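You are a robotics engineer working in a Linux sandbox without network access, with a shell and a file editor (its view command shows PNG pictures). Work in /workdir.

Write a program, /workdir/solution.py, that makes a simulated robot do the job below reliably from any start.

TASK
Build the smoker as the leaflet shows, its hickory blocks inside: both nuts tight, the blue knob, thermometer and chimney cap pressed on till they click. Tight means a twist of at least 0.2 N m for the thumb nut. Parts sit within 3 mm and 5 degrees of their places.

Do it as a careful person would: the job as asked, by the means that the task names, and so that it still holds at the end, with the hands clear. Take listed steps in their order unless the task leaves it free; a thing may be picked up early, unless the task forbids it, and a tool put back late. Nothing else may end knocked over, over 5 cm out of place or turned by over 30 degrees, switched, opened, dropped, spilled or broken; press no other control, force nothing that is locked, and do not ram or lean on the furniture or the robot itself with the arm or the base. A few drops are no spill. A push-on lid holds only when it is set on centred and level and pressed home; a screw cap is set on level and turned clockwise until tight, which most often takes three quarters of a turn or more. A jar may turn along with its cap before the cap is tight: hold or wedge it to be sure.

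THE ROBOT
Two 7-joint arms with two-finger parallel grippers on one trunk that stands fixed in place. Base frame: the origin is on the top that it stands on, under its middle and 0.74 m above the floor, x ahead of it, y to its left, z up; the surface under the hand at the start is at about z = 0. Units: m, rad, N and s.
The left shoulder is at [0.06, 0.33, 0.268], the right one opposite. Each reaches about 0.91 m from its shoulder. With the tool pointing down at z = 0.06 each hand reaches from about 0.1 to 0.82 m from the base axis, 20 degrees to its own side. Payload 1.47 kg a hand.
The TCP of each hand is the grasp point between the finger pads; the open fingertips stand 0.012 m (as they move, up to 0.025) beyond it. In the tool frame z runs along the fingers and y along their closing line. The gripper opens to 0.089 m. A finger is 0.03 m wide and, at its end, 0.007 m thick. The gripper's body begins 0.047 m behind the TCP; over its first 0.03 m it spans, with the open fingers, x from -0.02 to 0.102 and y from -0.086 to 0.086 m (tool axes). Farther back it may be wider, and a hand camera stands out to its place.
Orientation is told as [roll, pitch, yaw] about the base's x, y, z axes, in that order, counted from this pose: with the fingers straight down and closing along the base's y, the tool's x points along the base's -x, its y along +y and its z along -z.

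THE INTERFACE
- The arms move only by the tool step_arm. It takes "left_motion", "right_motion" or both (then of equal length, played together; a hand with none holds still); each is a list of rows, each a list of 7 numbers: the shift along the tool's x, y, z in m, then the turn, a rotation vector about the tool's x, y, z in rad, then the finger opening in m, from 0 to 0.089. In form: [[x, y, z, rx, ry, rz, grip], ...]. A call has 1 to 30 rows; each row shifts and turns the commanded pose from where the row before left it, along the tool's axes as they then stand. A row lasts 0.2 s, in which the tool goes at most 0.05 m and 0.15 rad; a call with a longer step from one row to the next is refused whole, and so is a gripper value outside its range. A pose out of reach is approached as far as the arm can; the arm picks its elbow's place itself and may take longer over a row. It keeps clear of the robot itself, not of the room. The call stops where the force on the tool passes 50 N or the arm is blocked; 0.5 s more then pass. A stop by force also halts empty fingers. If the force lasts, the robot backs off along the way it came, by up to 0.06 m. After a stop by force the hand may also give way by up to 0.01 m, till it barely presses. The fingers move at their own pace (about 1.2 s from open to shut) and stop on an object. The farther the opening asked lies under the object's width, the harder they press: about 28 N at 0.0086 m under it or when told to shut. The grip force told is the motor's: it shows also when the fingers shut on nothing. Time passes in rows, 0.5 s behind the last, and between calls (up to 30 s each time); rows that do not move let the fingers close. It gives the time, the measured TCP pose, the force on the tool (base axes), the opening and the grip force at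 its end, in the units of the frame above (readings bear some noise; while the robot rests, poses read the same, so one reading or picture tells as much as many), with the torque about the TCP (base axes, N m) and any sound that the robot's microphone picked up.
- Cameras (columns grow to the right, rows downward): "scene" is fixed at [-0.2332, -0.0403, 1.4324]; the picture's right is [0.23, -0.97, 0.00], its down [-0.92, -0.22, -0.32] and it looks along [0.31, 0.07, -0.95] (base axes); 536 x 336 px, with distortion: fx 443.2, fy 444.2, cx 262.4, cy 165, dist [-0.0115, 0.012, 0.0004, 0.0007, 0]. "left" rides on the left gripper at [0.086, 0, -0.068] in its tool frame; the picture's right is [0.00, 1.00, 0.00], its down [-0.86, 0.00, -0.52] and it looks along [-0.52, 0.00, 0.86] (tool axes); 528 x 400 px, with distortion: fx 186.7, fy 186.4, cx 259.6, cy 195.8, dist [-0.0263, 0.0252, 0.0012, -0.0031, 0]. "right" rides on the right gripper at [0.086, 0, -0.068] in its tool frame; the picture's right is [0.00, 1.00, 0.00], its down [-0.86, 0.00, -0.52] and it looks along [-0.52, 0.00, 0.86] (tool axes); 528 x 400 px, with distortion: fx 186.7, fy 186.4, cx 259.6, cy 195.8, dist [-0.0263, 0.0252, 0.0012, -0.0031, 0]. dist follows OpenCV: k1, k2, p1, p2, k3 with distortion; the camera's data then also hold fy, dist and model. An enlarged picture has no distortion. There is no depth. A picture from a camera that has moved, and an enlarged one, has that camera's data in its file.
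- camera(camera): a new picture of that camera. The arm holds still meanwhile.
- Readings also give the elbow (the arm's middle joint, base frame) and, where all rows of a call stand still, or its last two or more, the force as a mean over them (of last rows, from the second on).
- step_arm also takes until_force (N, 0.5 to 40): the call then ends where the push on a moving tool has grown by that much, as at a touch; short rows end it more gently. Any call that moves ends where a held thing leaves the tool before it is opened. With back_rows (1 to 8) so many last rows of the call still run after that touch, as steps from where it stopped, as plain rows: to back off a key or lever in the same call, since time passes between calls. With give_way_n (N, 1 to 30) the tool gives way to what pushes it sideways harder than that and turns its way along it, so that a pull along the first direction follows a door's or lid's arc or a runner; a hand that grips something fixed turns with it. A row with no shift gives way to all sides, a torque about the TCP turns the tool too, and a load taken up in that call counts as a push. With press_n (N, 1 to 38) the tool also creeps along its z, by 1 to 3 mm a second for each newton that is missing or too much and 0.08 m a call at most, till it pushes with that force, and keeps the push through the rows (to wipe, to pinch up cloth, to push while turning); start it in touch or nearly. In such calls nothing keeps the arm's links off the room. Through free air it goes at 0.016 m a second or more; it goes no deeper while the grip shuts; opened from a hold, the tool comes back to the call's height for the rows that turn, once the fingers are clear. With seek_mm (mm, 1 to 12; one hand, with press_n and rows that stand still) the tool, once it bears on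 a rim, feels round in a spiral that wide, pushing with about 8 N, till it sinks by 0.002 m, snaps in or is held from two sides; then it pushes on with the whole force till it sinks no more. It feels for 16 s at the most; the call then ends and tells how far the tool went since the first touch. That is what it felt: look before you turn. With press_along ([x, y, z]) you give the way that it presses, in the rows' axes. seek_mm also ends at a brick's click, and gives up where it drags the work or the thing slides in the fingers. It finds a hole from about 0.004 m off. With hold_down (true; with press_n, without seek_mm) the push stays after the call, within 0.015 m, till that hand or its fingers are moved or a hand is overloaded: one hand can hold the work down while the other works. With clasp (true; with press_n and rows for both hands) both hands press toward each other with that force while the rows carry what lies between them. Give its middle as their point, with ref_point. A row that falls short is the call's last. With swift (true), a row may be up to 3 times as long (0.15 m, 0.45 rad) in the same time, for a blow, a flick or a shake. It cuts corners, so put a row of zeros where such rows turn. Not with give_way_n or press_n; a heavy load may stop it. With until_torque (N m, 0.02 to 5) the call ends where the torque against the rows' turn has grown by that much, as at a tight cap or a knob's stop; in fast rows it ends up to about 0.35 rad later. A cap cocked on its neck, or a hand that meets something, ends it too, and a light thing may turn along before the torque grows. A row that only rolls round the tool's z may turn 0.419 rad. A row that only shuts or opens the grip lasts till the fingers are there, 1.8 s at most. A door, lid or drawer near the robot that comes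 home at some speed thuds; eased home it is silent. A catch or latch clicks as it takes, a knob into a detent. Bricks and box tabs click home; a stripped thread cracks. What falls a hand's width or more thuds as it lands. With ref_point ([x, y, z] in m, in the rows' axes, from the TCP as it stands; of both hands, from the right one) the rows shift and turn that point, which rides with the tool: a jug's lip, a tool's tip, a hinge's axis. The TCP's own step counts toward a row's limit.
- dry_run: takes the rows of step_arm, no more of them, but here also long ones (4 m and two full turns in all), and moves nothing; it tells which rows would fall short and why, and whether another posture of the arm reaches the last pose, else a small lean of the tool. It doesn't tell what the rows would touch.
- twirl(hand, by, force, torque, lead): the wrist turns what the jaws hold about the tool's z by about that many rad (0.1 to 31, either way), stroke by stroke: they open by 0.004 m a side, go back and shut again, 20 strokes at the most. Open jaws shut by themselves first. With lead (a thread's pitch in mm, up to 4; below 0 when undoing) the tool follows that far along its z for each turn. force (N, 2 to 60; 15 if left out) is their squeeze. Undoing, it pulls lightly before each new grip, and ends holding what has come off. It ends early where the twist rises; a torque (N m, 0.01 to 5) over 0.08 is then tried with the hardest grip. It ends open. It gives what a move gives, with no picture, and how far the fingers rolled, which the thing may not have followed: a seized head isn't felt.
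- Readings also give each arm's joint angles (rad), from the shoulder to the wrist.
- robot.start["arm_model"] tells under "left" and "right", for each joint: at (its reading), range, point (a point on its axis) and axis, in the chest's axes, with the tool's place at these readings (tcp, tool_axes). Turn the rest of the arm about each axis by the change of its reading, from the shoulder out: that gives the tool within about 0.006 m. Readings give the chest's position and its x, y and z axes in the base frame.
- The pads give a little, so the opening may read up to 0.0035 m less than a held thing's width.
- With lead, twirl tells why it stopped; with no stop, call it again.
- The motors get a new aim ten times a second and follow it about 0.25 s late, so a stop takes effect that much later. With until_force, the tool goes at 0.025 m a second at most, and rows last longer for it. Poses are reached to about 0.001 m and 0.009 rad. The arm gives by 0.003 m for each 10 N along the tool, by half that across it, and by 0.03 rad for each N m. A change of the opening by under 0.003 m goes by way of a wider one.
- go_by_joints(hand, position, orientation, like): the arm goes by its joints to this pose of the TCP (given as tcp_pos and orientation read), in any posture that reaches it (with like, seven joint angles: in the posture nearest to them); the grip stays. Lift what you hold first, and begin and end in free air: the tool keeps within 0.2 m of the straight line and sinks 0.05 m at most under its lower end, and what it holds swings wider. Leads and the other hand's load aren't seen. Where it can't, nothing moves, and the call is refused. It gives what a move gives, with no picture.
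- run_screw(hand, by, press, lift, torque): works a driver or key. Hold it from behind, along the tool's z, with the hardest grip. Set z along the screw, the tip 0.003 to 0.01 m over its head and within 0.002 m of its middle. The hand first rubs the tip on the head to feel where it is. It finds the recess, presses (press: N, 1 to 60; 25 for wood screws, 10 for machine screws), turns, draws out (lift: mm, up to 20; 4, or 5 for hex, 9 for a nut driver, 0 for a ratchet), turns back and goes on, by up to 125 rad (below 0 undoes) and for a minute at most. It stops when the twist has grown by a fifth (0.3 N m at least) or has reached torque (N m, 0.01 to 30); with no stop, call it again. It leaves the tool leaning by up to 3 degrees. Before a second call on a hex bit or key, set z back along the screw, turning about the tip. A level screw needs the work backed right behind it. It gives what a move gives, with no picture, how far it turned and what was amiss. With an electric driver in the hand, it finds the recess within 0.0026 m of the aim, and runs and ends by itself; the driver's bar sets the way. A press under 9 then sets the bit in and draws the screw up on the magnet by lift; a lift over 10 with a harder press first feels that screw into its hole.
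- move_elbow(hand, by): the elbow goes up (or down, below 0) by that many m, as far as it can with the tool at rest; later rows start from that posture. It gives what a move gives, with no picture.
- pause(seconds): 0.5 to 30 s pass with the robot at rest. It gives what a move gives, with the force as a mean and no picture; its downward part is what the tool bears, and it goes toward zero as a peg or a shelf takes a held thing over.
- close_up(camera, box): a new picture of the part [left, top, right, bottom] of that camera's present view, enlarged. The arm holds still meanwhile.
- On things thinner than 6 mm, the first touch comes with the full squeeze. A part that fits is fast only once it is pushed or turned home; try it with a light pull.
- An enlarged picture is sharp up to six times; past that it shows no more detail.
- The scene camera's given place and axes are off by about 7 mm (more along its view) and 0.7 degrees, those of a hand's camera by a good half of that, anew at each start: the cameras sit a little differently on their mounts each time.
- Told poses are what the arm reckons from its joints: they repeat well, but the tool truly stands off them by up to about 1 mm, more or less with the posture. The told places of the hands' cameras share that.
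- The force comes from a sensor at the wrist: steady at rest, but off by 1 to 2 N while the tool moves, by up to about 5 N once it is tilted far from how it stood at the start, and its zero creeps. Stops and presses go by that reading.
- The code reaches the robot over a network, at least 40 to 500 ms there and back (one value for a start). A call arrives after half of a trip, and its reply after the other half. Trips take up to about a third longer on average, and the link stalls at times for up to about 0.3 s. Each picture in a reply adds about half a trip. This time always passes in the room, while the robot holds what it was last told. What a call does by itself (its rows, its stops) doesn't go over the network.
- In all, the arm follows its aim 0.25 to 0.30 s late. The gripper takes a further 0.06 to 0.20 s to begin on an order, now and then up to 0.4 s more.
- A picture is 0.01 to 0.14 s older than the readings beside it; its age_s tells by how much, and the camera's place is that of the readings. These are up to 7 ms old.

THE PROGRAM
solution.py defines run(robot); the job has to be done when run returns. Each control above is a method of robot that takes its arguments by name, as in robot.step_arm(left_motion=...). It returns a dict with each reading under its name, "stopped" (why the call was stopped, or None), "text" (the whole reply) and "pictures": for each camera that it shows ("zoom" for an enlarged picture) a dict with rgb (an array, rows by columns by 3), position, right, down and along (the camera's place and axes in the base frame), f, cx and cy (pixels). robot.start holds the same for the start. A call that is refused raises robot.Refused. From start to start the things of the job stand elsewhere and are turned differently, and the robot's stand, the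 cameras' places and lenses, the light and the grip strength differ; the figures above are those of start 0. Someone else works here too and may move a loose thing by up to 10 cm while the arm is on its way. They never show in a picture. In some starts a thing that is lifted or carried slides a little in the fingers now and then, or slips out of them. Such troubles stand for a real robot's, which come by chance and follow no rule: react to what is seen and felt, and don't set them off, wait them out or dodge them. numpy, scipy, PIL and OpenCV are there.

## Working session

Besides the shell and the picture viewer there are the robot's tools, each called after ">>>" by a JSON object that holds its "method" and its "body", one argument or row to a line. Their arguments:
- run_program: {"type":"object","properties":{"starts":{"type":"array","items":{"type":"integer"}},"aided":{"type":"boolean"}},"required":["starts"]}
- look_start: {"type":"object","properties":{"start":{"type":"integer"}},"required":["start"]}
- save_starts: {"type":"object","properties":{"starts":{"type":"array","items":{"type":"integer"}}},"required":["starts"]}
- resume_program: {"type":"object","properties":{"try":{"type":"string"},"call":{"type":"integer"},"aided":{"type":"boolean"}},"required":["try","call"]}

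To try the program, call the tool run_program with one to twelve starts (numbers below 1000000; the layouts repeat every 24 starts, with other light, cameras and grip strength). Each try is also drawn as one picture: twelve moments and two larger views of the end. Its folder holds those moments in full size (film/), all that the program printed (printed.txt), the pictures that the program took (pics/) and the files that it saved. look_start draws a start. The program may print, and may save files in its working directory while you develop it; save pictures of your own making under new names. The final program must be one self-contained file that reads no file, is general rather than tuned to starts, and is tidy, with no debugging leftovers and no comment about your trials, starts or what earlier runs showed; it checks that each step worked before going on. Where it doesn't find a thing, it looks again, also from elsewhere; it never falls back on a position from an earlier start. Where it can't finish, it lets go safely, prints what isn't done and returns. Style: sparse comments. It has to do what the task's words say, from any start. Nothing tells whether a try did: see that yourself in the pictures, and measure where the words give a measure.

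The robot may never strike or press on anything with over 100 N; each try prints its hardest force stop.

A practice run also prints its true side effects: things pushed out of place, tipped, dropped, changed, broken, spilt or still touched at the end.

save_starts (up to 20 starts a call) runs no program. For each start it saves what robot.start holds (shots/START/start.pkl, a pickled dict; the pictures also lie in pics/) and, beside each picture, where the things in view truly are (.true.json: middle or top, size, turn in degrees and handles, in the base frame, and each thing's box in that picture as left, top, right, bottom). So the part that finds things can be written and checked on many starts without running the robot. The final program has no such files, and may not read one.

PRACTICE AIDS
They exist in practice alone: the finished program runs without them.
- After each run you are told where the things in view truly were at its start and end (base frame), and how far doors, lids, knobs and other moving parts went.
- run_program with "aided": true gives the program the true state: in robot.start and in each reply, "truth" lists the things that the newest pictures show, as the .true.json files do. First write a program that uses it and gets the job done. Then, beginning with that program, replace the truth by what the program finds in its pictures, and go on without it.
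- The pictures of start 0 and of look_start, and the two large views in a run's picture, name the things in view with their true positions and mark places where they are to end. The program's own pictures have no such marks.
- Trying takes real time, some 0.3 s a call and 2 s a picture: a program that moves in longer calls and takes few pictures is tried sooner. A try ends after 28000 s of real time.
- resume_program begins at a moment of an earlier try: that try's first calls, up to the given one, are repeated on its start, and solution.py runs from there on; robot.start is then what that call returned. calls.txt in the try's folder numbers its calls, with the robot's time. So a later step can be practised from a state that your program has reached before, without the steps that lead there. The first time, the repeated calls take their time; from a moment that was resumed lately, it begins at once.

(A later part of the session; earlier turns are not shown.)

>>> {"method": "run_program", "body": {
  "starts": [38,39,40,41,42,43,44,45,46,47],
  "aided": true
}}

```text
start 38: the program ran to its end; ended at 75 s after 63 calls; force stops 0; side effects: none; picture: runs/011_start38/film.png
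truly, at the start (base frame, m): smoker firebox middle [0.288, 0.025, 0.024], turned -90.0 degrees; wood pan middle [0.431, -0.078, 0.009], turned -94.0 degrees; hickory block middle [0.203, -0.122, 0.014], turned -109.0 degrees; hickory block middle [0.11, -0.221, 0.014], turned 103.0 degrees; hickory block middle [0.139, 0.092, 0.014], turned 156.0 degrees; hickory block middle [0.351, -0.159, 0.014], turned -93.0 degrees; smoker body middle [0.528, -0.271, 0.035], turned 7.0 degrees; drip pan middle [0.517, -0.102, 0.015], turned -82.0 degrees; half grate middle [0.443, 0.409, 0.012], turned 45.0 degrees; half grate middle [0.464, 0.274, 0.012], turned -101.0 degrees; smoker lid middle [0.268, 0.308, 0.033], turned -86.0 degrees; handle spacer middle [0.13, 0.218, 0.01], turned 61.0 degrees; handle spacer middle [0.087, 0.046, 0.01], turned 167.0 degrees; wooden handle bar middle [0.199, -0.337, 0.006], turned -28.0 degrees; chimney pipe middle [0.147, 0.275, 0.028], turned 171.0 degrees; thumb nut middle [0.273, 0.151, 0.008], turned -109.0 degrees
truly, at the end (base frame, m): smoker firebox middle [0.288, 0.025, 0.024], turned -90.0 degrees; wood pan middle [0.431, -0.078, 0.009], turned -94.0 degrees; hickory block middle [0.203, -0.122, 0.014], turned -109.0 degrees; hickory block middle [0.11, -0.221, 0.014], turned 103.0 degrees; hickory block middle [0.139, 0.092, 0.014], turned 156.0 degrees; hickory block middle [0.351, -0.159, 0.014], turned -93.0 degrees; smoker body middle [0.528, -0.271, 0.035], turned 7.0 degrees; drip pan middle [0.517, -0.102, 0.015], turned -82.0 degrees; half grate middle [0.443, 0.409, 0.012], turned 45.0 degrees; half grate middle [0.464, 0.274, 0.012], turned -101.0 degrees; smoker lid middle [0.268, 0.308, 0.033], turned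 -86.0 degrees; handle spacer middle [0.13, 0.218, 0.01], turned 61.0 degrees; handle spacer middle [0.087, 0.046, 0.01], turned 167.0 degrees; wooden handle bar middle [0.199, -0.337, 0.006], turned -28.0 degrees; chimney pipe middle [0.147, 0.275, 0.028], turned 171.0 degrees; thumb nut middle [0.273, 0.151, 0.008], turned -109.0 degrees
right 0.22 0.12 it found no way there; nothing moved

start 39: the program ran to its end; ended at 81 s after 63 calls; force stops 0; side effects: none; picture: runs/011_start39/film.png
truly, at the start (base frame, m): smoker firebox middle [0.298, -0.069, 0.024], turned -89.0 degrees; wood pan middle [0.427, -0.125, 0.009], turned -90.0 degrees; hickory block middle [0.07, -0.177, 0.014], turned -148.0 degrees; hickory block middle [0.289, -0.2, 0.014], turned -164.0 degrees; hickory block middle [0.066, -0.074, 0.014], turned 113.0 degrees; hickory block middle [0.266, -0.365, 0.014], turned 157.0 degrees; smoker body middle [0.583, -0.302, 0.035], turned 12.0 degrees; drip pan middle [0.504, -0.065, 0.015], turned -90.0 degrees; half grate middle [0.343, 0.315, 0.012], turned -77.0 degrees; half grate middle [0.492, 0.18, 0.012], turned -10.0 degrees; smoker lid middle [0.141, 0.188, 0.033], turned 3.0 degrees; handle spacer middle [0.289, 0.099, 0.01], turned -107.0 degrees; handle spacer middle [0.115, 0.017, 0.01], turned 161.0 degrees; wooden handle bar middle [0.383, -0.244, 0.006], turned 3.0 degrees; chimney pipe middle [0.385, 0.174, 0.028], turned -18.0 degrees; thumb nut middle [0.538, 0.328, 0.008], turned -56.0 degrees
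truly, at the end (base frame, m): smoker firebox middle [0.298, -0.069, 0.024], turned -89.0 degrees; wood pan middle [0.427, -0.125, 0.009], turned -90.0 degrees; hickory block middle [0.07, -0.177, 0.014], turned -148.0 degrees; hickory block middle [0.289, -0.2, 0.014], turned -164.0 degrees; hickory block middle [0.066, -0.074, 0.014], turned 113.0 degrees; hickory block middle [0.266, -0.365, 0.014], turned 157.0 degrees; smoker body middle [0.583, -0.302, 0.035], turned 12.0 degrees; drip pan middle [0.504, -0.065, 0.015], turned -90.0 degrees; half grate middle [0.343, 0.315, 0.012], turned -77.0 degrees; half grate middle [0.492, 0.18, 0.012], turned -10.0 degrees; smoker lid middle [0.141, 0.188, 0.033], turned 3.0 degrees; handle spacer middle [0.289, 0.099, 0.01], turned -107.0 degrees; handle spacer middle [0.115, 0.017, 0.01], turned 161.0 degrees; wooden handle bar middle [0.383, -0.244, 0.006], turned 3.0 degrees; chimney pipe middle [0.385, 0.174, 0.028], turned -18.0 degrees; thumb nut middle [0.538, 0.328, 0.008], turned -56.0 degrees
right 0.22 0.12 it found no way there; nothing moved

start 40: the program ran to its end; ended at 96 s after 63 calls; force stops 0; side effects: none; picture: runs/011_start40/film.png
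truly, at the start (base frame, m): smoker firebox middle [0.295, 0.023, 0.024], turned -94.0 degrees; wood pan middle [0.43, -0.065, 0.009], turned -90.0 degrees; hickory block middle [0.229, -0.243, 0.014], turned 137.0 degrees; hickory block middle [0.294, -0.307, 0.014], turned -83.0 degrees; hickory block middle [0.317, -0.113, 0.014], turned -86.0 degrees; hickory block middle [0.108, 0.134, 0.014], turned 138.0 degrees; smoker body middle [0.426, -0.261, 0.035], turned -91.0 degrees; drip pan middle [0.505, -0.059, 0.015], turned -93.0 degrees; half grate middle [0.518, 0.381, 0.012], turned 93.0 degrees; half grate middle [0.452, 0.273, 0.012], turned 82.0 degrees; smoker lid middle [0.212, 0.321, 0.033], turned -89.0 degrees; handle spacer middle [0.382, 0.389, 0.01], turned 108.0 degrees; handle spacer middle [0.115, -0.017, 0.01], turned 179.0 degrees; wooden handle bar middle [0.065, -0.163, 0.006], turned -66.0 degrees; chimney pipe middle [0.443, 0.153, 0.028], turned 4.0 degrees; thumb nut middle [0.112, 0.216, 0.008], turned -158.0 degrees
truly, at the end (base frame, m): smoker firebox middle [0.295, 0.023, 0.024], turned -94.0 degrees; wood pan middle [0.43, -0.065, 0.009], turned -90.0 degrees; hickory block middle [0.229, -0.243, 0.014], turned 137.0 degrees; hickory block middle [0.294, -0.307, 0.014], turned -83.0 degrees; hickory block middle [0.317, -0.113, 0.014], turned -86.0 degrees; hickory block middle [0.108, 0.134, 0.014], turned 138.0 degrees; smoker body middle [0.426, -0.261, 0.035], turned -91.0 degrees; drip pan middle [0.505, -0.059, 0.015], turned -93.0 degrees; half grate middle [0.518, 0.381, 0.012], turned 93.0 degrees; half grate middle [0.452, 0.273, 0.012], turned 82.0 degrees; smoker lid middle [0.212, 0.321, 0.033], turned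 -89.0 degrees; handle spacer middle [0.382, 0.389, 0.01], turned 108.0 degrees; handle spacer middle [0.115, -0.017, 0.01], turned 179.0 degrees; wooden handle bar middle [0.065, -0.163, 0.006], turned -66.0 degrees; chimney pipe middle [0.443, 0.153, 0.028], turned 4.0 degrees; thumb nut middle [0.112, 0.216, 0.008], turned -158.0 degrees
right 0.22 0.12 it found no way there; nothing moved

start 41: the program ran to its end; ended at 97 s after 63 calls; force stops 0; side effects: none; picture: runs/011_start41/film.png
truly, at the start (base frame, m): smoker firebox middle [0.218, -0.021, 0.024], turned -87.0 degrees; wood pan middle [0.38, -0.115, 0.009], turned -90.0 degrees; hickory block middle [0.309, -0.186, 0.014], turned -25.0 degrees; hickory block middle [0.306, 0.14, 0.014], turned -88.0 degrees; hickory block middle [0.445, 0.034, 0.014], turned 168.0 degrees; smoker body middle [0.439, -0.33, 0.035], turned 153.0 degrees; drip pan middle [0.452, -0.13, 0.015], turned -90.0 degrees; half grate middle [0.467, 0.333, 0.012], turned 95.0 degrees; half grate middle [0.42, 0.2, 0.012], turned -107.0 degrees; smoker lid middle [0.252, 0.275, 0.033], turned -87.0 degrees; handle spacer middle [0.195, -0.164, 0.01], turned 15.0 degrees; wooden handle bar middle [0.258, -0.295, 0.006], turned 173.0 degrees; thumb nut middle [0.413, 0.104, 0.008], turned -134.0 degrees; chimney cap middle [0.373, 0.036, 0.015], turned 10.0 degrees; dial thermometer middle [0.207, -0.391, 0.01], turned 110.0 degrees; air knob middle [0.212, -0.211, 0.01], turned -45.0 degrees
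truly, at the end (base frame, m): smoker firebox middle [0.218, -0.021, 0.024], turned -87.0 degrees; wood pan middle [0.38, -0.115, 0.009], turned -90.0 degrees; hickory block middle [0.309, -0.186, 0.014], turned -25.0 degrees; hickory block middle [0.09, -0.224, 0.014], turned -39.0 degrees; hickory block middle [0.306, 0.14, 0.014], turned -88.0 degrees; hickory block middle [0.445, 0.034, 0.014], turned 168.0 degrees; smoker body middle [0.439, -0.33, 0.035], turned 153.0 degrees; drip pan middle [0.452, -0.13, 0.015], turned -90.0 degrees; half grate middle [0.467, 0.333, 0.012], turned 95.0 degrees; half grate middle [0.42, 0.2, 0.012], turned -107.0 degrees; smoker lid middle [0.252, 0.275, 0.033], turned -87.0 degrees; handle spacer middle [0.195, -0.164, 0.01], turned 15.0 degrees; wooden handle bar middle [0.258, -0.295, 0.006], turned 173.0 degrees; thumb nut middle [0.413, 0.104, 0.008], turned -134.0 degrees; chimney cap middle [0.373, 0.036, 0.015], turned 10.0 degrees; dial thermometer middle [0.207, -0.391, 0.01], turned 110.0 degrees
right 0.22 0.12 it found no way there; nothing moved

start 42: the program ran to its end; ended at 94 s after 63 calls; force stops 2, the hardest at 56 N; side effects: none; picture: runs/011_start42/film.png
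truly, at the start (base frame, m): smoker firebox middle [0.288, 0.425, 0.024], turned -90.0 degrees; wood pan middle [0.429, 0.31, 0.009], turned -76.0 degrees; hickory block middle [0.067, 0.436, 0.014], turned 148.0 degrees; hickory block middle [0.279, 0.203, 0.014], turned 129.0 degrees; hickory block middle [0.53, 0.17, 0.014], turned -21.0 degrees; hickory block middle [0.153, 0.303, 0.014], turned 167.0 degrees; smoker body middle [0.411, 0.12, 0.035], turned -94.0 degrees; drip pan middle [0.513, 0.325, 0.015], turned -90.0 degrees; half grate middle [0.455, 0.767, 0.012], turned -114.0 degrees; half grate middle [0.414, 0.649, 0.012], turned -86.0 degrees; smoker lid middle [0.272, 0.674, 0.033], turned -91.0 degrees; handle spacer middle [0.228, 0.557, 0.01], turned 171.0 degrees; handle spacer middle [0.438, 0.548, 0.01], turned -160.0 degrees; wooden handle bar middle [0.279, 0.064, 0.006], turned 146.0 degrees; chimney pipe middle [0.528, 0.6, 0.028], turned 12.0 degrees; thumb nut middle [0.506, 0.529, 0.008], turned 173.0 degrees
truly, at the end (base frame, m): smoker firebox middle [0.288, 0.425, 0.024], turned -90.0 degrees; wood pan middle [0.429, 0.31, 0.009], turned -76.0 degrees; hickory block middle [0.067, 0.436, 0.014], turned 148.0 degrees; hickory block middle [0.279, 0.203, 0.014], turned 129.0 degrees; hickory block middle [0.53, 0.17, 0.014], turned -21.0 degrees; hickory block middle [0.153, 0.303, 0.014], turned 167.0 degrees; smoker body middle [0.411, 0.12, 0.035], turned -94.0 degrees; drip pan middle [0.513, 0.325, 0.015], turned -90.0 degrees; half grate middle [0.455, 0.767, 0.012], turned -114.0 degrees; half grate middle [0.414, 0.649, 0.012], turned -86.0 degrees; smoker lid middle [0.272, 0.674, 0.033], turned -91.0 degrees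; handle spacer middle [0.228, 0.557, 0.01], turned 171.0 degrees; handle spacer middle [0.438, 0.548, 0.01], turned -160.0 degrees; wooden handle bar middle [0.279, 0.064, 0.006], turned 146.0 degrees; chimney pipe middle [0.528, 0.6, 0.028], turned 12.0 degrees; thumb nut middle [0.506, 0.529, 0.008], turned 173.0 degrees
time_s: 18.1
left_tcp_pos: [0.094, 0.6198, 0.312]
left_orientation: [0.0, 0.002, 3.142]
left_contact_force: [0.2, 0.3, 0.2]
left_wrist_torque: [-0.05, 0.03, 0.01]
left_grip_width: 0.0889
left_grip_force: 0.0
left_joint angles: [-1.396, -0.648, -0.044, 2.367, -0.024, 1.421, -1.428]
left_elbow: [0.034, 0.1981, 0.533]
right_tcp_pos: [0.3256, -0.5556, 0.3185]
right_orientation: [-0.003, 0.01, -3.129]
right_contact_force: [0.3, 2.3, 0.1]
right_wrist_torque: [-0.13, 0.02, 0.02]
right_grip_width: 0.0889
right_grip_force: 0.0
right_joint angles: [-0.667, -0.449, -0.035, 2.213, -0.005, 1.372, -0.71]
right_elbow: [-0.0041, -0.2819, 0.5551]
chest position: [-0.0001, 0.0002, 0.2681]
chest axes: [[1.0, -0.0001, 0.0], [0.0001, 1.0, 0.0], [0.0, 0.0, 1.0]]
stops so far: 1, the hardest at 50 N
stopped (right hand): the force on the tool passed its limit at 50 N (the readings are from after the stop); the commanded pose is now the measured one
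right 0.22 0.12 it found no way there; nothing moved
time_s: 54.8
left_tcp_pos: [0.0944, 0.6197, 0.3123]
left_orientation: [-0.002, 0.002, 3.14]
left_contact_force: [0.2, 0.1, -0.1]
left_wrist_torque: [-0.02, 0.03, 0.0]
left_grip_width: 0.0889
left_grip_force: 0.0
left_joint angles: [-1.395, -0.648, -0.044, 2.367, -0.024, 1.421, -1.426]
left_elbow: [0.034, 0.1969, 0.533]
right_tcp_pos: [0.2658, -0.5699, 0.3358]
right_orientation: [0.068, 0.009, 2.466]
right_contact_force: [0.2, 0.2, 0.1]
right_wrist_torque: [0.0, 0.02, 0.0]
right_grip_width: 0.0304
right_grip_force: 0.1
right_joint angles: [-0.859, -0.571, 0.035, 2.257, -0.047, 1.436, -0.148]
right_elbow: [-0.0131, -0.242, 0.543]
chest position: [-0.0002, 0.0001, 0.2681]
chest axes: [[1.0, -0.0003, 0.0], [0.0003, 1.0, 0.0], [0.0, 0.0, 1.0]]
stops so far: 2, the hardest at 56 N
stopped (right hand): the force on the tool passed its limit at 56 N (the readings are from after the stop); the commanded pose is now the measured one

start 43: the program ran to its end; ended at 73 s after 63 calls; force stops 0; side effects: none; picture: runs/011_start43/film.png
truly, at the start (base frame, m): smoker firebox middle [0.299, 0.033, 0.024], turned -89.0 degrees; wood pan middle [0.439, -0.025, 0.009], turned 92.0 degrees; hickory block middle [0.297, -0.149, 0.014], turned -44.0 degrees; hickory block middle [0.229, -0.108, 0.014], turned -67.0 degrees; hickory block middle [0.113, -0.113, 0.014], turned -80.0 degrees; hickory block middle [0.107, 0.07, 0.014], turned -173.0 degrees; smoker body middle [0.528, -0.276, 0.035], turned 147.0 degrees; drip pan middle [0.525, -0.075, 0.015], turned -89.0 degrees; half grate middle [0.46, 0.365, 0.012], turned 94.0 degrees; half grate middle [0.458, 0.204, 0.012], turned 54.0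 degrees; smoker lid middle [0.268, 0.332, 0.033], turned -98.0 degrees; handle spacer middle [0.082, 0.123, 0.01], turned 157.0 degrees; handle spacer middle [0.083, 0.218, 0.01], turned -161.0 degrees; wooden handle bar middle [0.302, -0.248, 0.006], turned 9.0 degrees; chimney pipe middle [0.283, 0.164, 0.028], turned 84.0 degrees; thumb nut middle [0.145, -0.032, 0.008], turned 27.0 degrees
truly, at the end (base frame, m): smoker firebox middle [0.299, 0.033, 0.024], turned -89.0 degrees; wood pan middle [0.439, -0.025, 0.009], turned 92.0 degrees; hickory block middle [0.297, -0.149, 0.014], turned -44.0 degrees; hickory block middle [0.229, -0.108, 0.014], turned -67.0 degrees; hickory block middle [0.113, -0.113, 0.014], turned -80.0 degrees; hickory block middle [0.107, 0.07, 0.014], turned -173.0 degrees; smoker body middle [0.528, -0.276, 0.035], turned 147.0 degrees; drip pan middle [0.525, -0.075, 0.015], turned -89.0 degrees; half grate middle [0.46, 0.365, 0.012], turned 94.0 degrees; half grate middle [0.458, 0.204, 0.012], turned 54.0 degrees; smoker lid middle [0.268, 0.332, 0.033], turned -98.0 degrees; handle spacer middle [0.082, 0.123, 0.01], turned 157.0 degrees; handle spacer middle [0.083, 0.218, 0.01], turned -161.0 degrees; wooden handle bar middle [0.302, -0.248, 0.006], turned 9.0 degrees; chimney pipe middle [0.283, 0.164, 0.028], turned 84.0 degrees; thumb nut middle [0.145, -0.032, 0.008], turned 27.0 degrees
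right 0.22 0.12 it found no way there; nothing moved

start 44: the program ran to its end; ended at 82 s after 63 calls; force stops 0; side effects: none; picture: runs/011_start44/film.png
truly, at the start (base frame, m): smoker firebox middle [0.247, -0.012, 0.024], turned -97.0 degrees; wood pan middle [0.408, -0.114, 0.009], turned -93.0 degrees; hickory block middle [0.134, -0.176, 0.014], turned 6.0 degrees; hickory block middle [0.071, -0.123, 0.014], turned -78.0 degrees; hickory block middle [0.112, 0.005, 0.014], turned -166.0 degrees; hickory block middle [0.311, -0.233, 0.014], turned -47.0 degrees; smoker body middle [0.535, -0.338, 0.035], turned 174.0 degrees; drip pan middle [0.513, -0.125, 0.015], turned -90.0 degrees; half grate middle [0.411, 0.357, 0.012], turned 46.0 degrees; half grate middle [0.468, 0.225, 0.012], turned -77.0 degrees; smoker lid middle [0.27, 0.27, 0.033], turned -90.0 degrees; handle spacer middle [0.079, 0.103, 0.01], turned -9.0 degrees; handle spacer middle [0.147, 0.192, 0.01], turned 88.0 degrees; wooden handle bar middle [0.391, -0.26, 0.006], turned -68.0 degrees; chimney pipe middle [0.48, 0.131, 0.028], turned -122.0 degrees; thumb nut middle [0.487, 0.065, 0.008], turned -173.0 degrees
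truly, at the end (base frame, m): smoker firebox middle [0.247, -0.012, 0.024], turned -97.0 degrees; wood pan middle [0.408, -0.114, 0.009], turned -93.0 degrees; hickory block middle [0.134, -0.176, 0.014], turned 6.0 degrees; hickory block middle [0.071, -0.123, 0.014], turned -78.0 degrees; hickory block middle [0.112, 0.005, 0.014], turned -166.0 degrees; hickory block middle [0.311, -0.233, 0.014], turned -47.0 degrees; smoker body middle [0.535, -0.338, 0.035], turned 174.0 degrees; drip pan middle [0.513, -0.125, 0.015], turned -90.0 degrees; half grate middle [0.411, 0.357, 0.012], turned 46.0 degrees; half grate middle [0.468, 0.225, 0.012], turned -77.0 degrees; smoker lid middle [0.27, 0.27, 0.033], turned -90.0 degrees; handle spacer middle [0.079, 0.103, 0.01], turned -9.0 degrees; handle spacer middle [0.147, 0.192, 0.01], turned 88.0 degrees; wooden handle bar middle [0.391, -0.26, 0.006], turned -68.0 degrees; chimney pipe middle [0.48, 0.131, 0.028], turned -122.0 degrees; thumb nut middle [0.487, 0.065, 0.008], turned -173.0 degrees
right 0.22 0.12 it found no way there; nothing moved

start 45: the program ran to its end; ended at 79 s after 63 calls; force stops 0; side effects: none; picture: runs/011_start45/film.png
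truly, at the start (base frame, m): smoker firebox middle [0.295, 0.34, 0.024], turned -92.0 degrees; wood pan middle [0.426, 0.232, 0.009], turned -89.0 degrees; hickory block middle [0.264, -0.02, 0.014], turned 24.0 degrees; hickory block middle [0.299, 0.099, 0.014], turned -117.0 degrees; hickory block middle [0.556, 0.047, 0.014], turned -57.0 degrees; hickory block middle [0.302, 0.179, 0.014], turned 78.0 degrees; smoker body middle [0.445, 0.038, 0.035], turned -86.0 degrees; drip pan middle [0.513, 0.225, 0.015], turned -90.0 degrees; half grate middle [0.423, 0.711, 0.012], turned -124.0 degrees; half grate middle [0.431, 0.553, 0.012], turned -97.0 degrees; smoker lid middle [0.176, 0.602, 0.033], turned 163.0 degrees; handle spacer middle [0.157, 0.249, 0.01], turned 111.0 degrees; handle spacer middle [0.537, 0.429, 0.01], turned 159.0 degrees; wooden handle bar middle [0.068, 0.099, 0.006], turned -125.0 degrees; chimney pipe middle [0.16, 0.456, 0.028], turned 103.0 degrees; thumb nut middle [0.228, 0.469, 0.008], turned -76.0 degrees
truly, at the end (base frame, m): smoker firebox middle [0.295, 0.34, 0.024], turned -92.0 degrees; wood pan middle [0.426, 0.232, 0.009], turned -89.0 degrees; hickory block middle [0.264, -0.02, 0.014], turned 24.0 degrees; hickory block middle [0.299, 0.099, 0.014], turned -117.0 degrees; hickory block middle [0.556, 0.047, 0.014], turned -57.0 degrees; hickory block middle [0.302, 0.179, 0.014], turned 78.0 degrees; smoker body middle [0.445, 0.038, 0.035], turned -86.0 degrees; drip pan middle [0.513, 0.225, 0.015], turned -90.0 degrees; half grate middle [0.423, 0.711, 0.012], turned -124.0 degrees; half grate middle [0.431, 0.553, 0.012], turned -97.0 degrees; smoker lid middle [0.176, 0.602, 0.033], turned 163.0 degrees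; handle spacer middle [0.157, 0.249, 0.01], turned 111.0 degrees; handle spacer middle [0.537, 0.429, 0.01], turned 159.0 degrees; wooden handle bar middle [0.068, 0.099, 0.006], turned -125.0 degrees; chimney pipe middle [0.16, 0.456, 0.028], turned 103.0 degrees; thumb nut middle [0.228, 0.469, 0.008], turned -76.0 degrees
right 0.22 0.12 it found no way there; nothing moved

start 46: the program ran to its end; ended at 77 s after 63 calls; force stops 0; side effects: none; picture: runs/011_start46/film.png
truly, at the start (base frame, m): smoker firebox middle [0.286, 0.017, 0.024], turned -93.0 degrees; wood pan middle [0.425, -0.082, 0.009], turned -92.0 degrees; hickory block middle [0.13, -0.017, 0.014], turned 139.0 degrees; hickory block middle [0.299, -0.141, 0.014], turned 159.0 degrees; hickory block middle [0.1, -0.187, 0.014], turned -129.0 degrees; hickory block middle [0.33, 0.18, 0.014], turned -3.0 degrees; smoker body middle [0.431, -0.274, 0.035], turned -78.0 degrees; drip pan middle [0.513, -0.075, 0.015], turned -90.0 degrees; half grate middle [0.459, 0.412, 0.012], turned 169.0 degrees; half grate middle [0.455, 0.253, 0.012], turned 48.0 degrees; smoker lid middle [0.262, 0.325, 0.033], turned -90.0 degrees; handle spacer middle [0.261, 0.177, 0.01], turned 160.0 degrees; handle spacer middle [0.091, 0.18, 0.01], turned 35.0 degrees; wooden handle bar middle [0.191, -0.217, 0.006], turned 22.0 degrees; chimney pipe middle [0.444, 0.126, 0.028], turned 41.0 degrees; thumb nut middle [0.16, 0.046, 0.008], turned -152.0 degrees
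truly, at the end (base frame, m): smoker firebox middle [0.286, 0.017, 0.024], turned -93.0 degrees; wood pan middle [0.425, -0.082, 0.009], turned -92.0 degrees; hickory block middle [0.13, -0.017, 0.014], turned 139.0 degrees; hickory block middle [0.299, -0.141, 0.014], turned 159.0 degrees; hickory block middle [0.1, -0.187, 0.014], turned -129.0 degrees; hickory block middle [0.33, 0.18, 0.014], turned -3.0 degrees; smoker body middle [0.431, -0.274, 0.035], turned -78.0 degrees; drip pan middle [0.513, -0.075, 0.015], turned -90.0 degrees; half grate middle [0.459, 0.412, 0.012], turned 169.0 degrees; half grate middle [0.455, 0.253, 0.012], turned 48.0 degrees; smoker lid middle [0.262, 0.325, 0.033], turned -90.0 degrees; handle spacer middle [0.261, 0.177, 0.01], turned 160.0 degrees; handle spacer middle [0.091, 0.18, 0.01], turned 35.0 degrees; wooden handle bar middle [0.191, -0.217, 0.006], turned 22.0 degrees; chimney pipe middle [0.444, 0.126, 0.028], turned 41.0 degrees; thumb nut middle [0.16, 0.046, 0.008], turned -152.0 degrees
right 0.22 0.12 it found no way there; nothing moved

start 47: the program ran to its end; ended at 84 s after 61 calls; force stops 0; side effects: none; picture: runs/011_start47/film.png
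truly, at the start (base frame, m): smoker firebox middle [0.238, 0.175, 0.024], turned -90.0 degrees; wood pan middle [0.38, 0.08, 0.009], turned -92.0 degrees; hickory block middle [0.278, 0.353, 0.014], turned 51.0 degrees; hickory block middle [0.495, -0.094, 0.014], turned 63.0 degrees; hickory block middle [0.23, 0.036, 0.014], turned 154.0 degrees; hickory block middle [0.131, 0.015, 0.014], turned 56.0 degrees; smoker body middle [0.316, -0.118, 0.035], turned 104.0 degrees; drip pan middle [0.465, 0.059, 0.015], turned -87.0 degrees; half grate middle [0.255, 0.505, 0.012], turned -2.0 degrees; half grate middle [0.375, 0.4, 0.012], turned -90.0 degrees; smoker lid middle [0.056, 0.485, 0.033], turned 13.0 degrees; handle spacer middle [0.376, 0.283, 0.01], turned 14.0 degrees; handle spacer middle [0.418, 0.493, 0.01], turned 87.0 degrees; wooden handle bar middle [0.079, -0.166, 0.006], turned 155.0 degrees; chimney pipe middle [0.365, 0.218, 0.028], turned -48.0 degrees; thumb nut middle [0.366, 0.505, 0.008], turned 90.0 degrees
truly, at the end (base frame, m): smoker firebox middle [0.238, 0.175, 0.024], turned -90.0 degrees; wood pan middle [0.38, 0.08, 0.009], turned -92.0 degrees; hickory block middle [0.278, 0.353, 0.014], turned 51.0 degrees; hickory block middle [0.495, -0.094, 0.014], turned 63.0 degrees; hickory block middle [0.23, 0.036, 0.014], turned 154.0 degrees; hickory block middle [0.131, 0.015, 0.014], turned 56.0 degrees; smoker body middle [0.316, -0.118, 0.035], turned 104.0 degrees; drip pan middle [0.465, 0.059, 0.015], turned -87.0 degrees; half grate middle [0.255, 0.505, 0.012], turned -2.0 degrees; half grate middle [0.375, 0.4, 0.012], turned -90.0 degrees; smoker lid middle [0.056, 0.485, 0.033], turned 13.0 degrees; handle spacer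 middle [0.376, 0.283, 0.01], turned 14.0 degrees; handle spacer middle [0.418, 0.493, 0.01], turned 87.0 degrees; wooden handle bar middle [0.079, -0.166, 0.006], turned 155.0 degrees; chimney pipe middle [0.365, 0.218, 0.028], turned -48.0 degrees; thumb nut middle [0.366, 0.505, 0.008], turned 90.0 degrees
right 0.22 0.12 it found no way there; nothing moved
right cal 0.8 it found no way there; nothing moved
```

```bash
cd /workdir; ls runs/*/p.pkl | wc -l; df -h . | tail -1; du -sh runs
```

```text
26
/dev/vda        252G  2.2G   79G   3% /
805M	runs
```

```bash
cd /workdir && ls . src dev runs && cat src/a_base.py src/b_shape.py src/d_view.py
```

```text
.:
dev
lst.py
pics
runs
shots
solution.py
src
start0
t.py

dev:
__pycache__
cal0.pkl
cal0_cam.pkl
cal0_tool.pkl
geo.py
lib0.py
lib1.py
sheet.py
tomo.py

runs:
003_start0
004_start0
005_start0
006_start0
007_start0
008_start24
008_start25
008_start26
009_start26
010_start27
010_start28
010_start29
010_start30
010_start31
010_start32
010_start33
010_start34
010_start35
010_start36
010_start37
011_start38
011_start39
011_start40
011_start41
011_start42
011_start43
011_start44
011_start45
011_start46
011_start47

src:
a_base.py
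b_shape.py
d_view.py
"""Builds the tabletop smoker of the leaflet with two arms and their hand cameras."""
import cv2
import numpy as np
from scipy import fft, ndimage
from scipy.optimize import least_squares
from scipy.spatial.transform import Rotation

MM = 0.001
PI = np.pi


# ---------------------------------------------------------------- poses

def pose(x=0.0, y=0.0, z=0.0, yaw=0.0):
    c, s = np.cos(yaw), np.sin(yaw)
    return np.array([[c, -s, 0, x], [s, c, 0, y], [0, 0, 1, z], [0, 0, 0, 1.0]])


def twist(v):
    """The pose of a shift v[:3] and a rotation vector v[3:6]."""
    T = pose(*v[:3])
    T[:3, :3] = cv2.Rodrigues(np.array(v[3:6], float))[0]
    return T


def untwist(T):
    return np.r_[T[:3, 3], Rotation.from_matrix(T[:3, :3]).as_rotvec()]


def inv(T):
    out = np.eye(4)
    out[:3, :3] = T[:3, :3].T
    out[:3, 3] = -T[:3, :3].T @ T[:3, 3]
    return out


def apply(T, points):
    return np.asarray(points) @ T[:3, :3].T + T[:3, 3]


def raised(T, dz):
    return pose(z=dz) @ T


def at_height(T, z):
    return raised(T, z - T[2, 3])


def yaw_of(T):
    return np.arctan2(T[1, 0], T[0, 0])


def tilt_of(T):
    return np.arccos(np.clip(T[2, 2], -1, 1))


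def wrap(angle, period=2 * PI):
    return (angle + period / 2) % period - period / 2


def norm(v):
    return np.linalg.norm(v, axis=-1)


def apart(A, B):
    return norm(A[:2, 3] - B[:2, 3])


# ---------------------------------------------------------------- shapes

class Shape:
    """Solids and their edges in a part's own frame; built in mm, kept in m."""

    def __init__(self, spacing=4.0):
        self.spacing = spacing
        self.boxes = np.zeros((0, 2, 3))
        self.drums = np.zeros((0, 5))
        self.points = np.zeros((0, 3))
        self.tangents = np.zeros((0, 3))

    def _edge(self, points, tangents):
        self.points = np.vstack([self.points, points * MM])
        self.tangents = np.vstack([self.tangents, np.broadcast_to(tangents, points.shape)])
        return self

    def line(self, a, b):
        a, b = np.array(a, float), np.array(b, float)
        n = max(1, round(norm(b - a) / self.spacing))
        return self._edge(a + np.outer((np.arange(n) + 0.5) / n, b - a), (b - a) / norm(b - a))

    def outline(self, corners, z):
        for a, b in zip(corners, np.roll(corners, 1, axis=0)):
            self.line([*a, z], [*b, z])
        return self

    def rect(self, sx, sy, z, x=0, y=0):
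        return self.outline(corners_of(sx, sy) + [x, y], z)

    def ring(self, d, z, x=0, y=0):
        a = np.linspace(0, 2 * PI, max(16, round(PI * d / self.spacing)), endpoint=False)
        c, s = np.cos(a), np.sin(a)
        return self._edge(np.c_[x + d / 2 * c, y + d / 2 * s, z + 0 * a], np.c_[-s, c, 0 * a])

    def prism(self, corners, z0, z1):
        for corner in corners:
            self.line([*corner, z0], [*corner, z1])
        return self.outline(corners, z0).outline(corners, z1)

    def solid(self, sx, sy, z0, z1, x=0, y=0):
        box = np.array([[[x - sx / 2, y - sy / 2, z0], [x + sx / 2, y + sy / 2, z1]]])
        self.boxes = np.vstack([self.boxes, box * MM])
        return self

    def box(self, sx, sy, z0, z1, x=0, y=0):
        return self.solid(sx, sy, z0, z1, x, y).prism(corners_of(sx, sy) + [x, y], z0, z1)

    def walls(self, sx, sy, thick, z0, z1):
        for side in (-1, 1):
            self.solid(sx, thick, z0, z1, y=side * (sy - thick) / 2)
            self.solid(thick, sy, z0, z1, x=side * (sx - thick) / 2)
        return self.rect(sx - 2 * thick, sy - 2 * thick, z1)

    def tray(self, sx, sy, thick, z0, z1):
        return self.walls(sx, sy, thick, z0, z1).prism(corners_of(sx, sy), z0, z1)

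    def barrel(self, d, z0, z1, x=0, y=0):
        self.drums = np.vstack([self.drums, np.array([x, y, d / 2, z0, z1]) * MM])
        return self

    def drum(self, d, z0, z1, x=0, y=0):
        return self.barrel(d, z0, z1, x, y).ring(d, z0, x, y).ring(d, z1, x, y)

    def edges_from(self, eye):
        """The edges that an eye sees, with the flanks of round solids."""
        points, tangents = [self.points], [self.tangents]
        for x, y, r, z0, z1 in self.drums:
            away = np.hypot(eye[0] - x, eye[1] - y)
            if away < 1.5 * r:
                continue
            n = max(2, round((z1 - z0) / MM / min(self.spacing, 2.5)))
            z = z0 + (z1 - z0) * (np.arange(n) + 0.5) / n
            for side in (-1, 1):
                a = np.arctan2(eye[1] - y, eye[0] - x) + side * np.arccos(r / away)
                points.append(np.c_[np.full(n, x + r * np.cos(a)), np.full(n, y + r * np.sin(a)), z])
                tangents.append(np.tile([0, 0, 1.0], (n, 1)))
        points, tangents = np.vstack(points), np.vstack(tangents)
        seen = ~self.hides(points, eye)
        return points[seen], tangents[seen]

    def hides(self, points, eye, skin=0.15 * MM):
        rays = eye - points + 1e-9
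        hidden = np.zeros(len(points), bool)
        for low, high in self.boxes:
            a, b = (low + skin - points) / rays, (high - skin - points) / rays
            hidden |= np.maximum(np.minimum(a, b).max(1), 0) < np.minimum(np.maximum(a, b).min(1), 1)
        flat = (rays[:, :2] ** 2).sum(1)
        for x, y, r, z0, z1 in self.drums:
            off = points[:, :2] - [x, y]
            mid = -(off * rays[:, :2]).sum(1) / flat
            half = np.sqrt(np.maximum(mid ** 2 - ((off ** 2).sum(1) - (r - skin) ** 2) / flat, 0))
            a, b = (z0 + skin - points[:, 2]) / rays[:, 2], (z1 - skin - points[:, 2]) / rays[:, 2]
            first = np.maximum(np.maximum(mid - half, np.minimum(a, b)), 0)
            hidden |= first < np.minimum(np.minimum(mid + half, np.maximum(a, b)), 1)
        return hidden


def corners_of(sx, sy):
    return np.array([[1, 1], [-1, 1], [-1, -1], [1, -1]]) * [sx / 2, sy / 2]


# ---------------------------------------------------------------- fitting shapes to pictures

class View:
    """A picture without distortion, its camera's pose, and the things (shape, pose) that hide parts of it."""

    def __init__(self, picture, T, blinds=()):
        self.f = np.array([picture["f"], picture.get("fy", picture["f"])])
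        self.centre = np.array([picture["cx"], picture["cy"]]) - PIXEL_SHIFT
        self.T, self.blinds = T, list(blinds)
        self.rgb = np.ascontiguousarray(picture["rgb"], np.uint8)
        self.size = np.array(self.rgb.shape[1::-1])
        if picture.get("dist") is not None:
            K = np.array([[self.f[0], 0, self.centre[0]], [0, self.f[1], self.centre[1]], [0, 0, 1]])
            maps = cv2.initUndistortRectifyMap(K, np.array(picture["dist"], float), None, K,
                                               tuple(self.size.tolist()), cv2.CV_32FC1)
            self.rgb = cv2.remap(self.rgb, *maps, cv2.INTER_CUBIC, borderMode=cv2.BORDER_REPLICATE)
        # Brightness, redness and yellowness, on a log scale so that exposure drops out of differences.
        mix = np.float32([[0.33, 0.34, 0.33], [1.2, -1.2, 0], [0.5, 0.5, -1]])
        self.tone = cv2.GaussianBlur(np.log(self.rgb + np.float32(25)) @ mix.T, (0, 0), 0.6)

    def project(self, points):
        q = apply(inv(self.T), points)
        depth = np.maximum(q[..., 2], 1e-3)
        return q[..., :2] / depth[..., None] * self.f + self.centre, depth

    def shows(self, points, others=()):
        uv, _ = self.project(points)
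        seen = ((uv > 2) & (uv < self.size - 3)).all(1)
        for shape, T in [*self.blinds, *others]:
            back = inv(T)
            seen[seen] = ~shape.hides(apply(back, points[seen]), apply(back, self.T[:3, 3]))
        return seen

    def tones(self, uv):
        return cv2.remap(self.tone, uv.astype(np.float32), None, cv2.INTER_LINEAR, borderMode=cv2.BORDER_REPLICATE)


class Traces:
    """For each visible edge point of a shape, the picture's edges that cross its normal nearby."""

    def __init__(self, view, shape, T, reach, others=()):
        points, tangents = shape.edges_from(apply(inv(T), view.T[:3, 3]))
        uv, depth = view.project(apply(T, points))
        along = (view.project(apply(T, points + tangents * 1e-4))[0] - uv) / 1e-4
        scale = view.f[0] / depth
        keep = view.shows(apply(T, points), others) & (norm(along) > 0.25 * scale)
        self.view, self.points, self.scale = view, points[keep], scale[keep]
        if not keep.any():
            return
        uv, along = uv[keep], along[keep] / norm(along[keep])[:, None]
        self.normals = along[:, ::-1] * [1, -1]
        zoom = np.median(self.scale)
        steps = np.arange(-int(reach * zoom) - 5, int(reach * zoom) + 6)
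        lines = uv[:, None] + steps[:, None] * self.normals[:, None]
        spread = np.clip(0.3 * MM * zoom, 0.6, 1.5)
        profile = sum(view.tones(lines + k * spread * along[:, None]) for k in range(-2, 3)) / 5
        blur = np.clip(0.15 * MM * zoom, 0.6, 1.4)
        slope = norm(ndimage.gaussian_filter1d(profile, blur, axis=1, order=1)) * np.hypot(blur, 0.8)
        left, mid, right = slope[:, :-2], slope[:, 1:-1], slope[:, 2:]
        peaks = np.where((mid > left) & (mid >= right), mid, 0)
        places = steps[1:-1] + np.clip((right - left) / np.maximum(2 * (2 * mid - left - right), 1e-6), -0.5, 0.5)
        best = np.argsort(-peaks, axis=1)[:, :10]
        strength = np.take_along_axis(peaks, best, 1)
        self.weights = strength ** 3 / (strength ** 3 + 0.016 ** 3) * (0.7 + 0.3 * strength / (strength + 0.06))
        self.places = np.take_along_axis(places, best, 1) + (uv * self.normals).sum(1)[:, None]

    def expected(self, T):
        return (self.view.project(apply(T, self.points))[0] * self.normals).sum(1)

    def slopes(self, T):
        here = self.expected(T)
        return np.stack([(self.expected(T @ twist(step)) - here) / 1e-5 for step in np.eye(6) * 1e-5], 1)

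    def matches(self, T, blur):
        """Each point's distance to its likely edge (px), that edge's support, and the tolerance used (px)."""
        sigma = np.maximum(blur * self.scale, 0.7)
        off = self.places - self.expected(T)[:, None]
        near = self.weights * np.exp(-0.5 * (off / sigma[:, None]) ** 2)
        return (near * off).sum(1) / (near.sum(1) + 1e-9), near.max(1), sigma

    def scores(self, T, moves, blur):
        """The support for each of many small moves of the shape."""
        shifts = np.rint(2 * self.slopes(T) @ moves.T).astype(int)
        span = abs(shifts).max()
        off = (self.places - self.expected(T)[:, None])[:, :, None] - np.arange(-span, span + 1) / 2
        sigma = np.maximum(blur * self.scale, 0.7)[:, None, None]
        table = (self.weights[:, :, None] * np.exp(-0.5 * (off / sigma) ** 2)).max(1)
        return np.take_along_axis(table, shifts + span, 1).sum(0)


def trace(views, shape, T, reach, others=()):
    found = (Traces(view, shape, T, reach, others) for view in views)
    return [t for t in found if len(t.points)]


def slide(shape, T, views, reach, turn, others=()):
    """The best pose among shifts (up to reach) and turns in the shape's own plane."""
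    radius = norm(shape.points[:, :2]).max()
    step = max(reach / 8, 0.3 * MM)
    shifts = np.arange(-8, 9) * reach / 8
    turns = np.linspace(-turn, turn, 2 * min(int(np.ceil(turn * radius / step)), 7) + 1)
    moves = np.array([[x, y, 0, 0, 0, a] for x in shifts for y in shifts for a in turns])
    traces = trace(views, shape, T, 1.2 * reach + turn * radius, others)
    if not traces:
        return T
    return T @ twist(moves[np.argmax(sum(t.scores(T, moves, 0.7 * step) for t in traces))])


def settle(shape, T, views, freedom, others=(), blurs=(0.6, 0.3, 0.15)):
    """Draws a nearly right pose onto the edges; freedom is the spread allowed for each of its six parts."""
    start, freedom = T, np.maximum(freedom, 1e-7)
    for blur in np.array(blurs) * MM:
        traces = trace(views, shape, T, 4 * blur, others)
        for _ in range(6):
            H, g = np.diag(freedom ** -2), -untwist(inv(start) @ T) * freedom ** -2
            for t in traces:
                off, near, sigma = t.matches(T, blur)
                J, weight = t.slopes(T), near / (near + 0.15) / sigma ** 2
                H, g = H + J.T @ (J * weight[:, None]), g + J.T @ (weight * off)
            T = T @ twist(np.linalg.solve(H, g))
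    return T


def support(shape, T, views, others=(), blur=0.35 * MM):
    """How well the pictures bear out the shape's edges at this pose, from 0 to 1."""
    near = [t.matches(T, blur)[1] for t in trace(views, shape, T, 3 * blur, others)]
    return sum(n.sum() for n in near) / max(sum(len(n) for n in near), 12)
```

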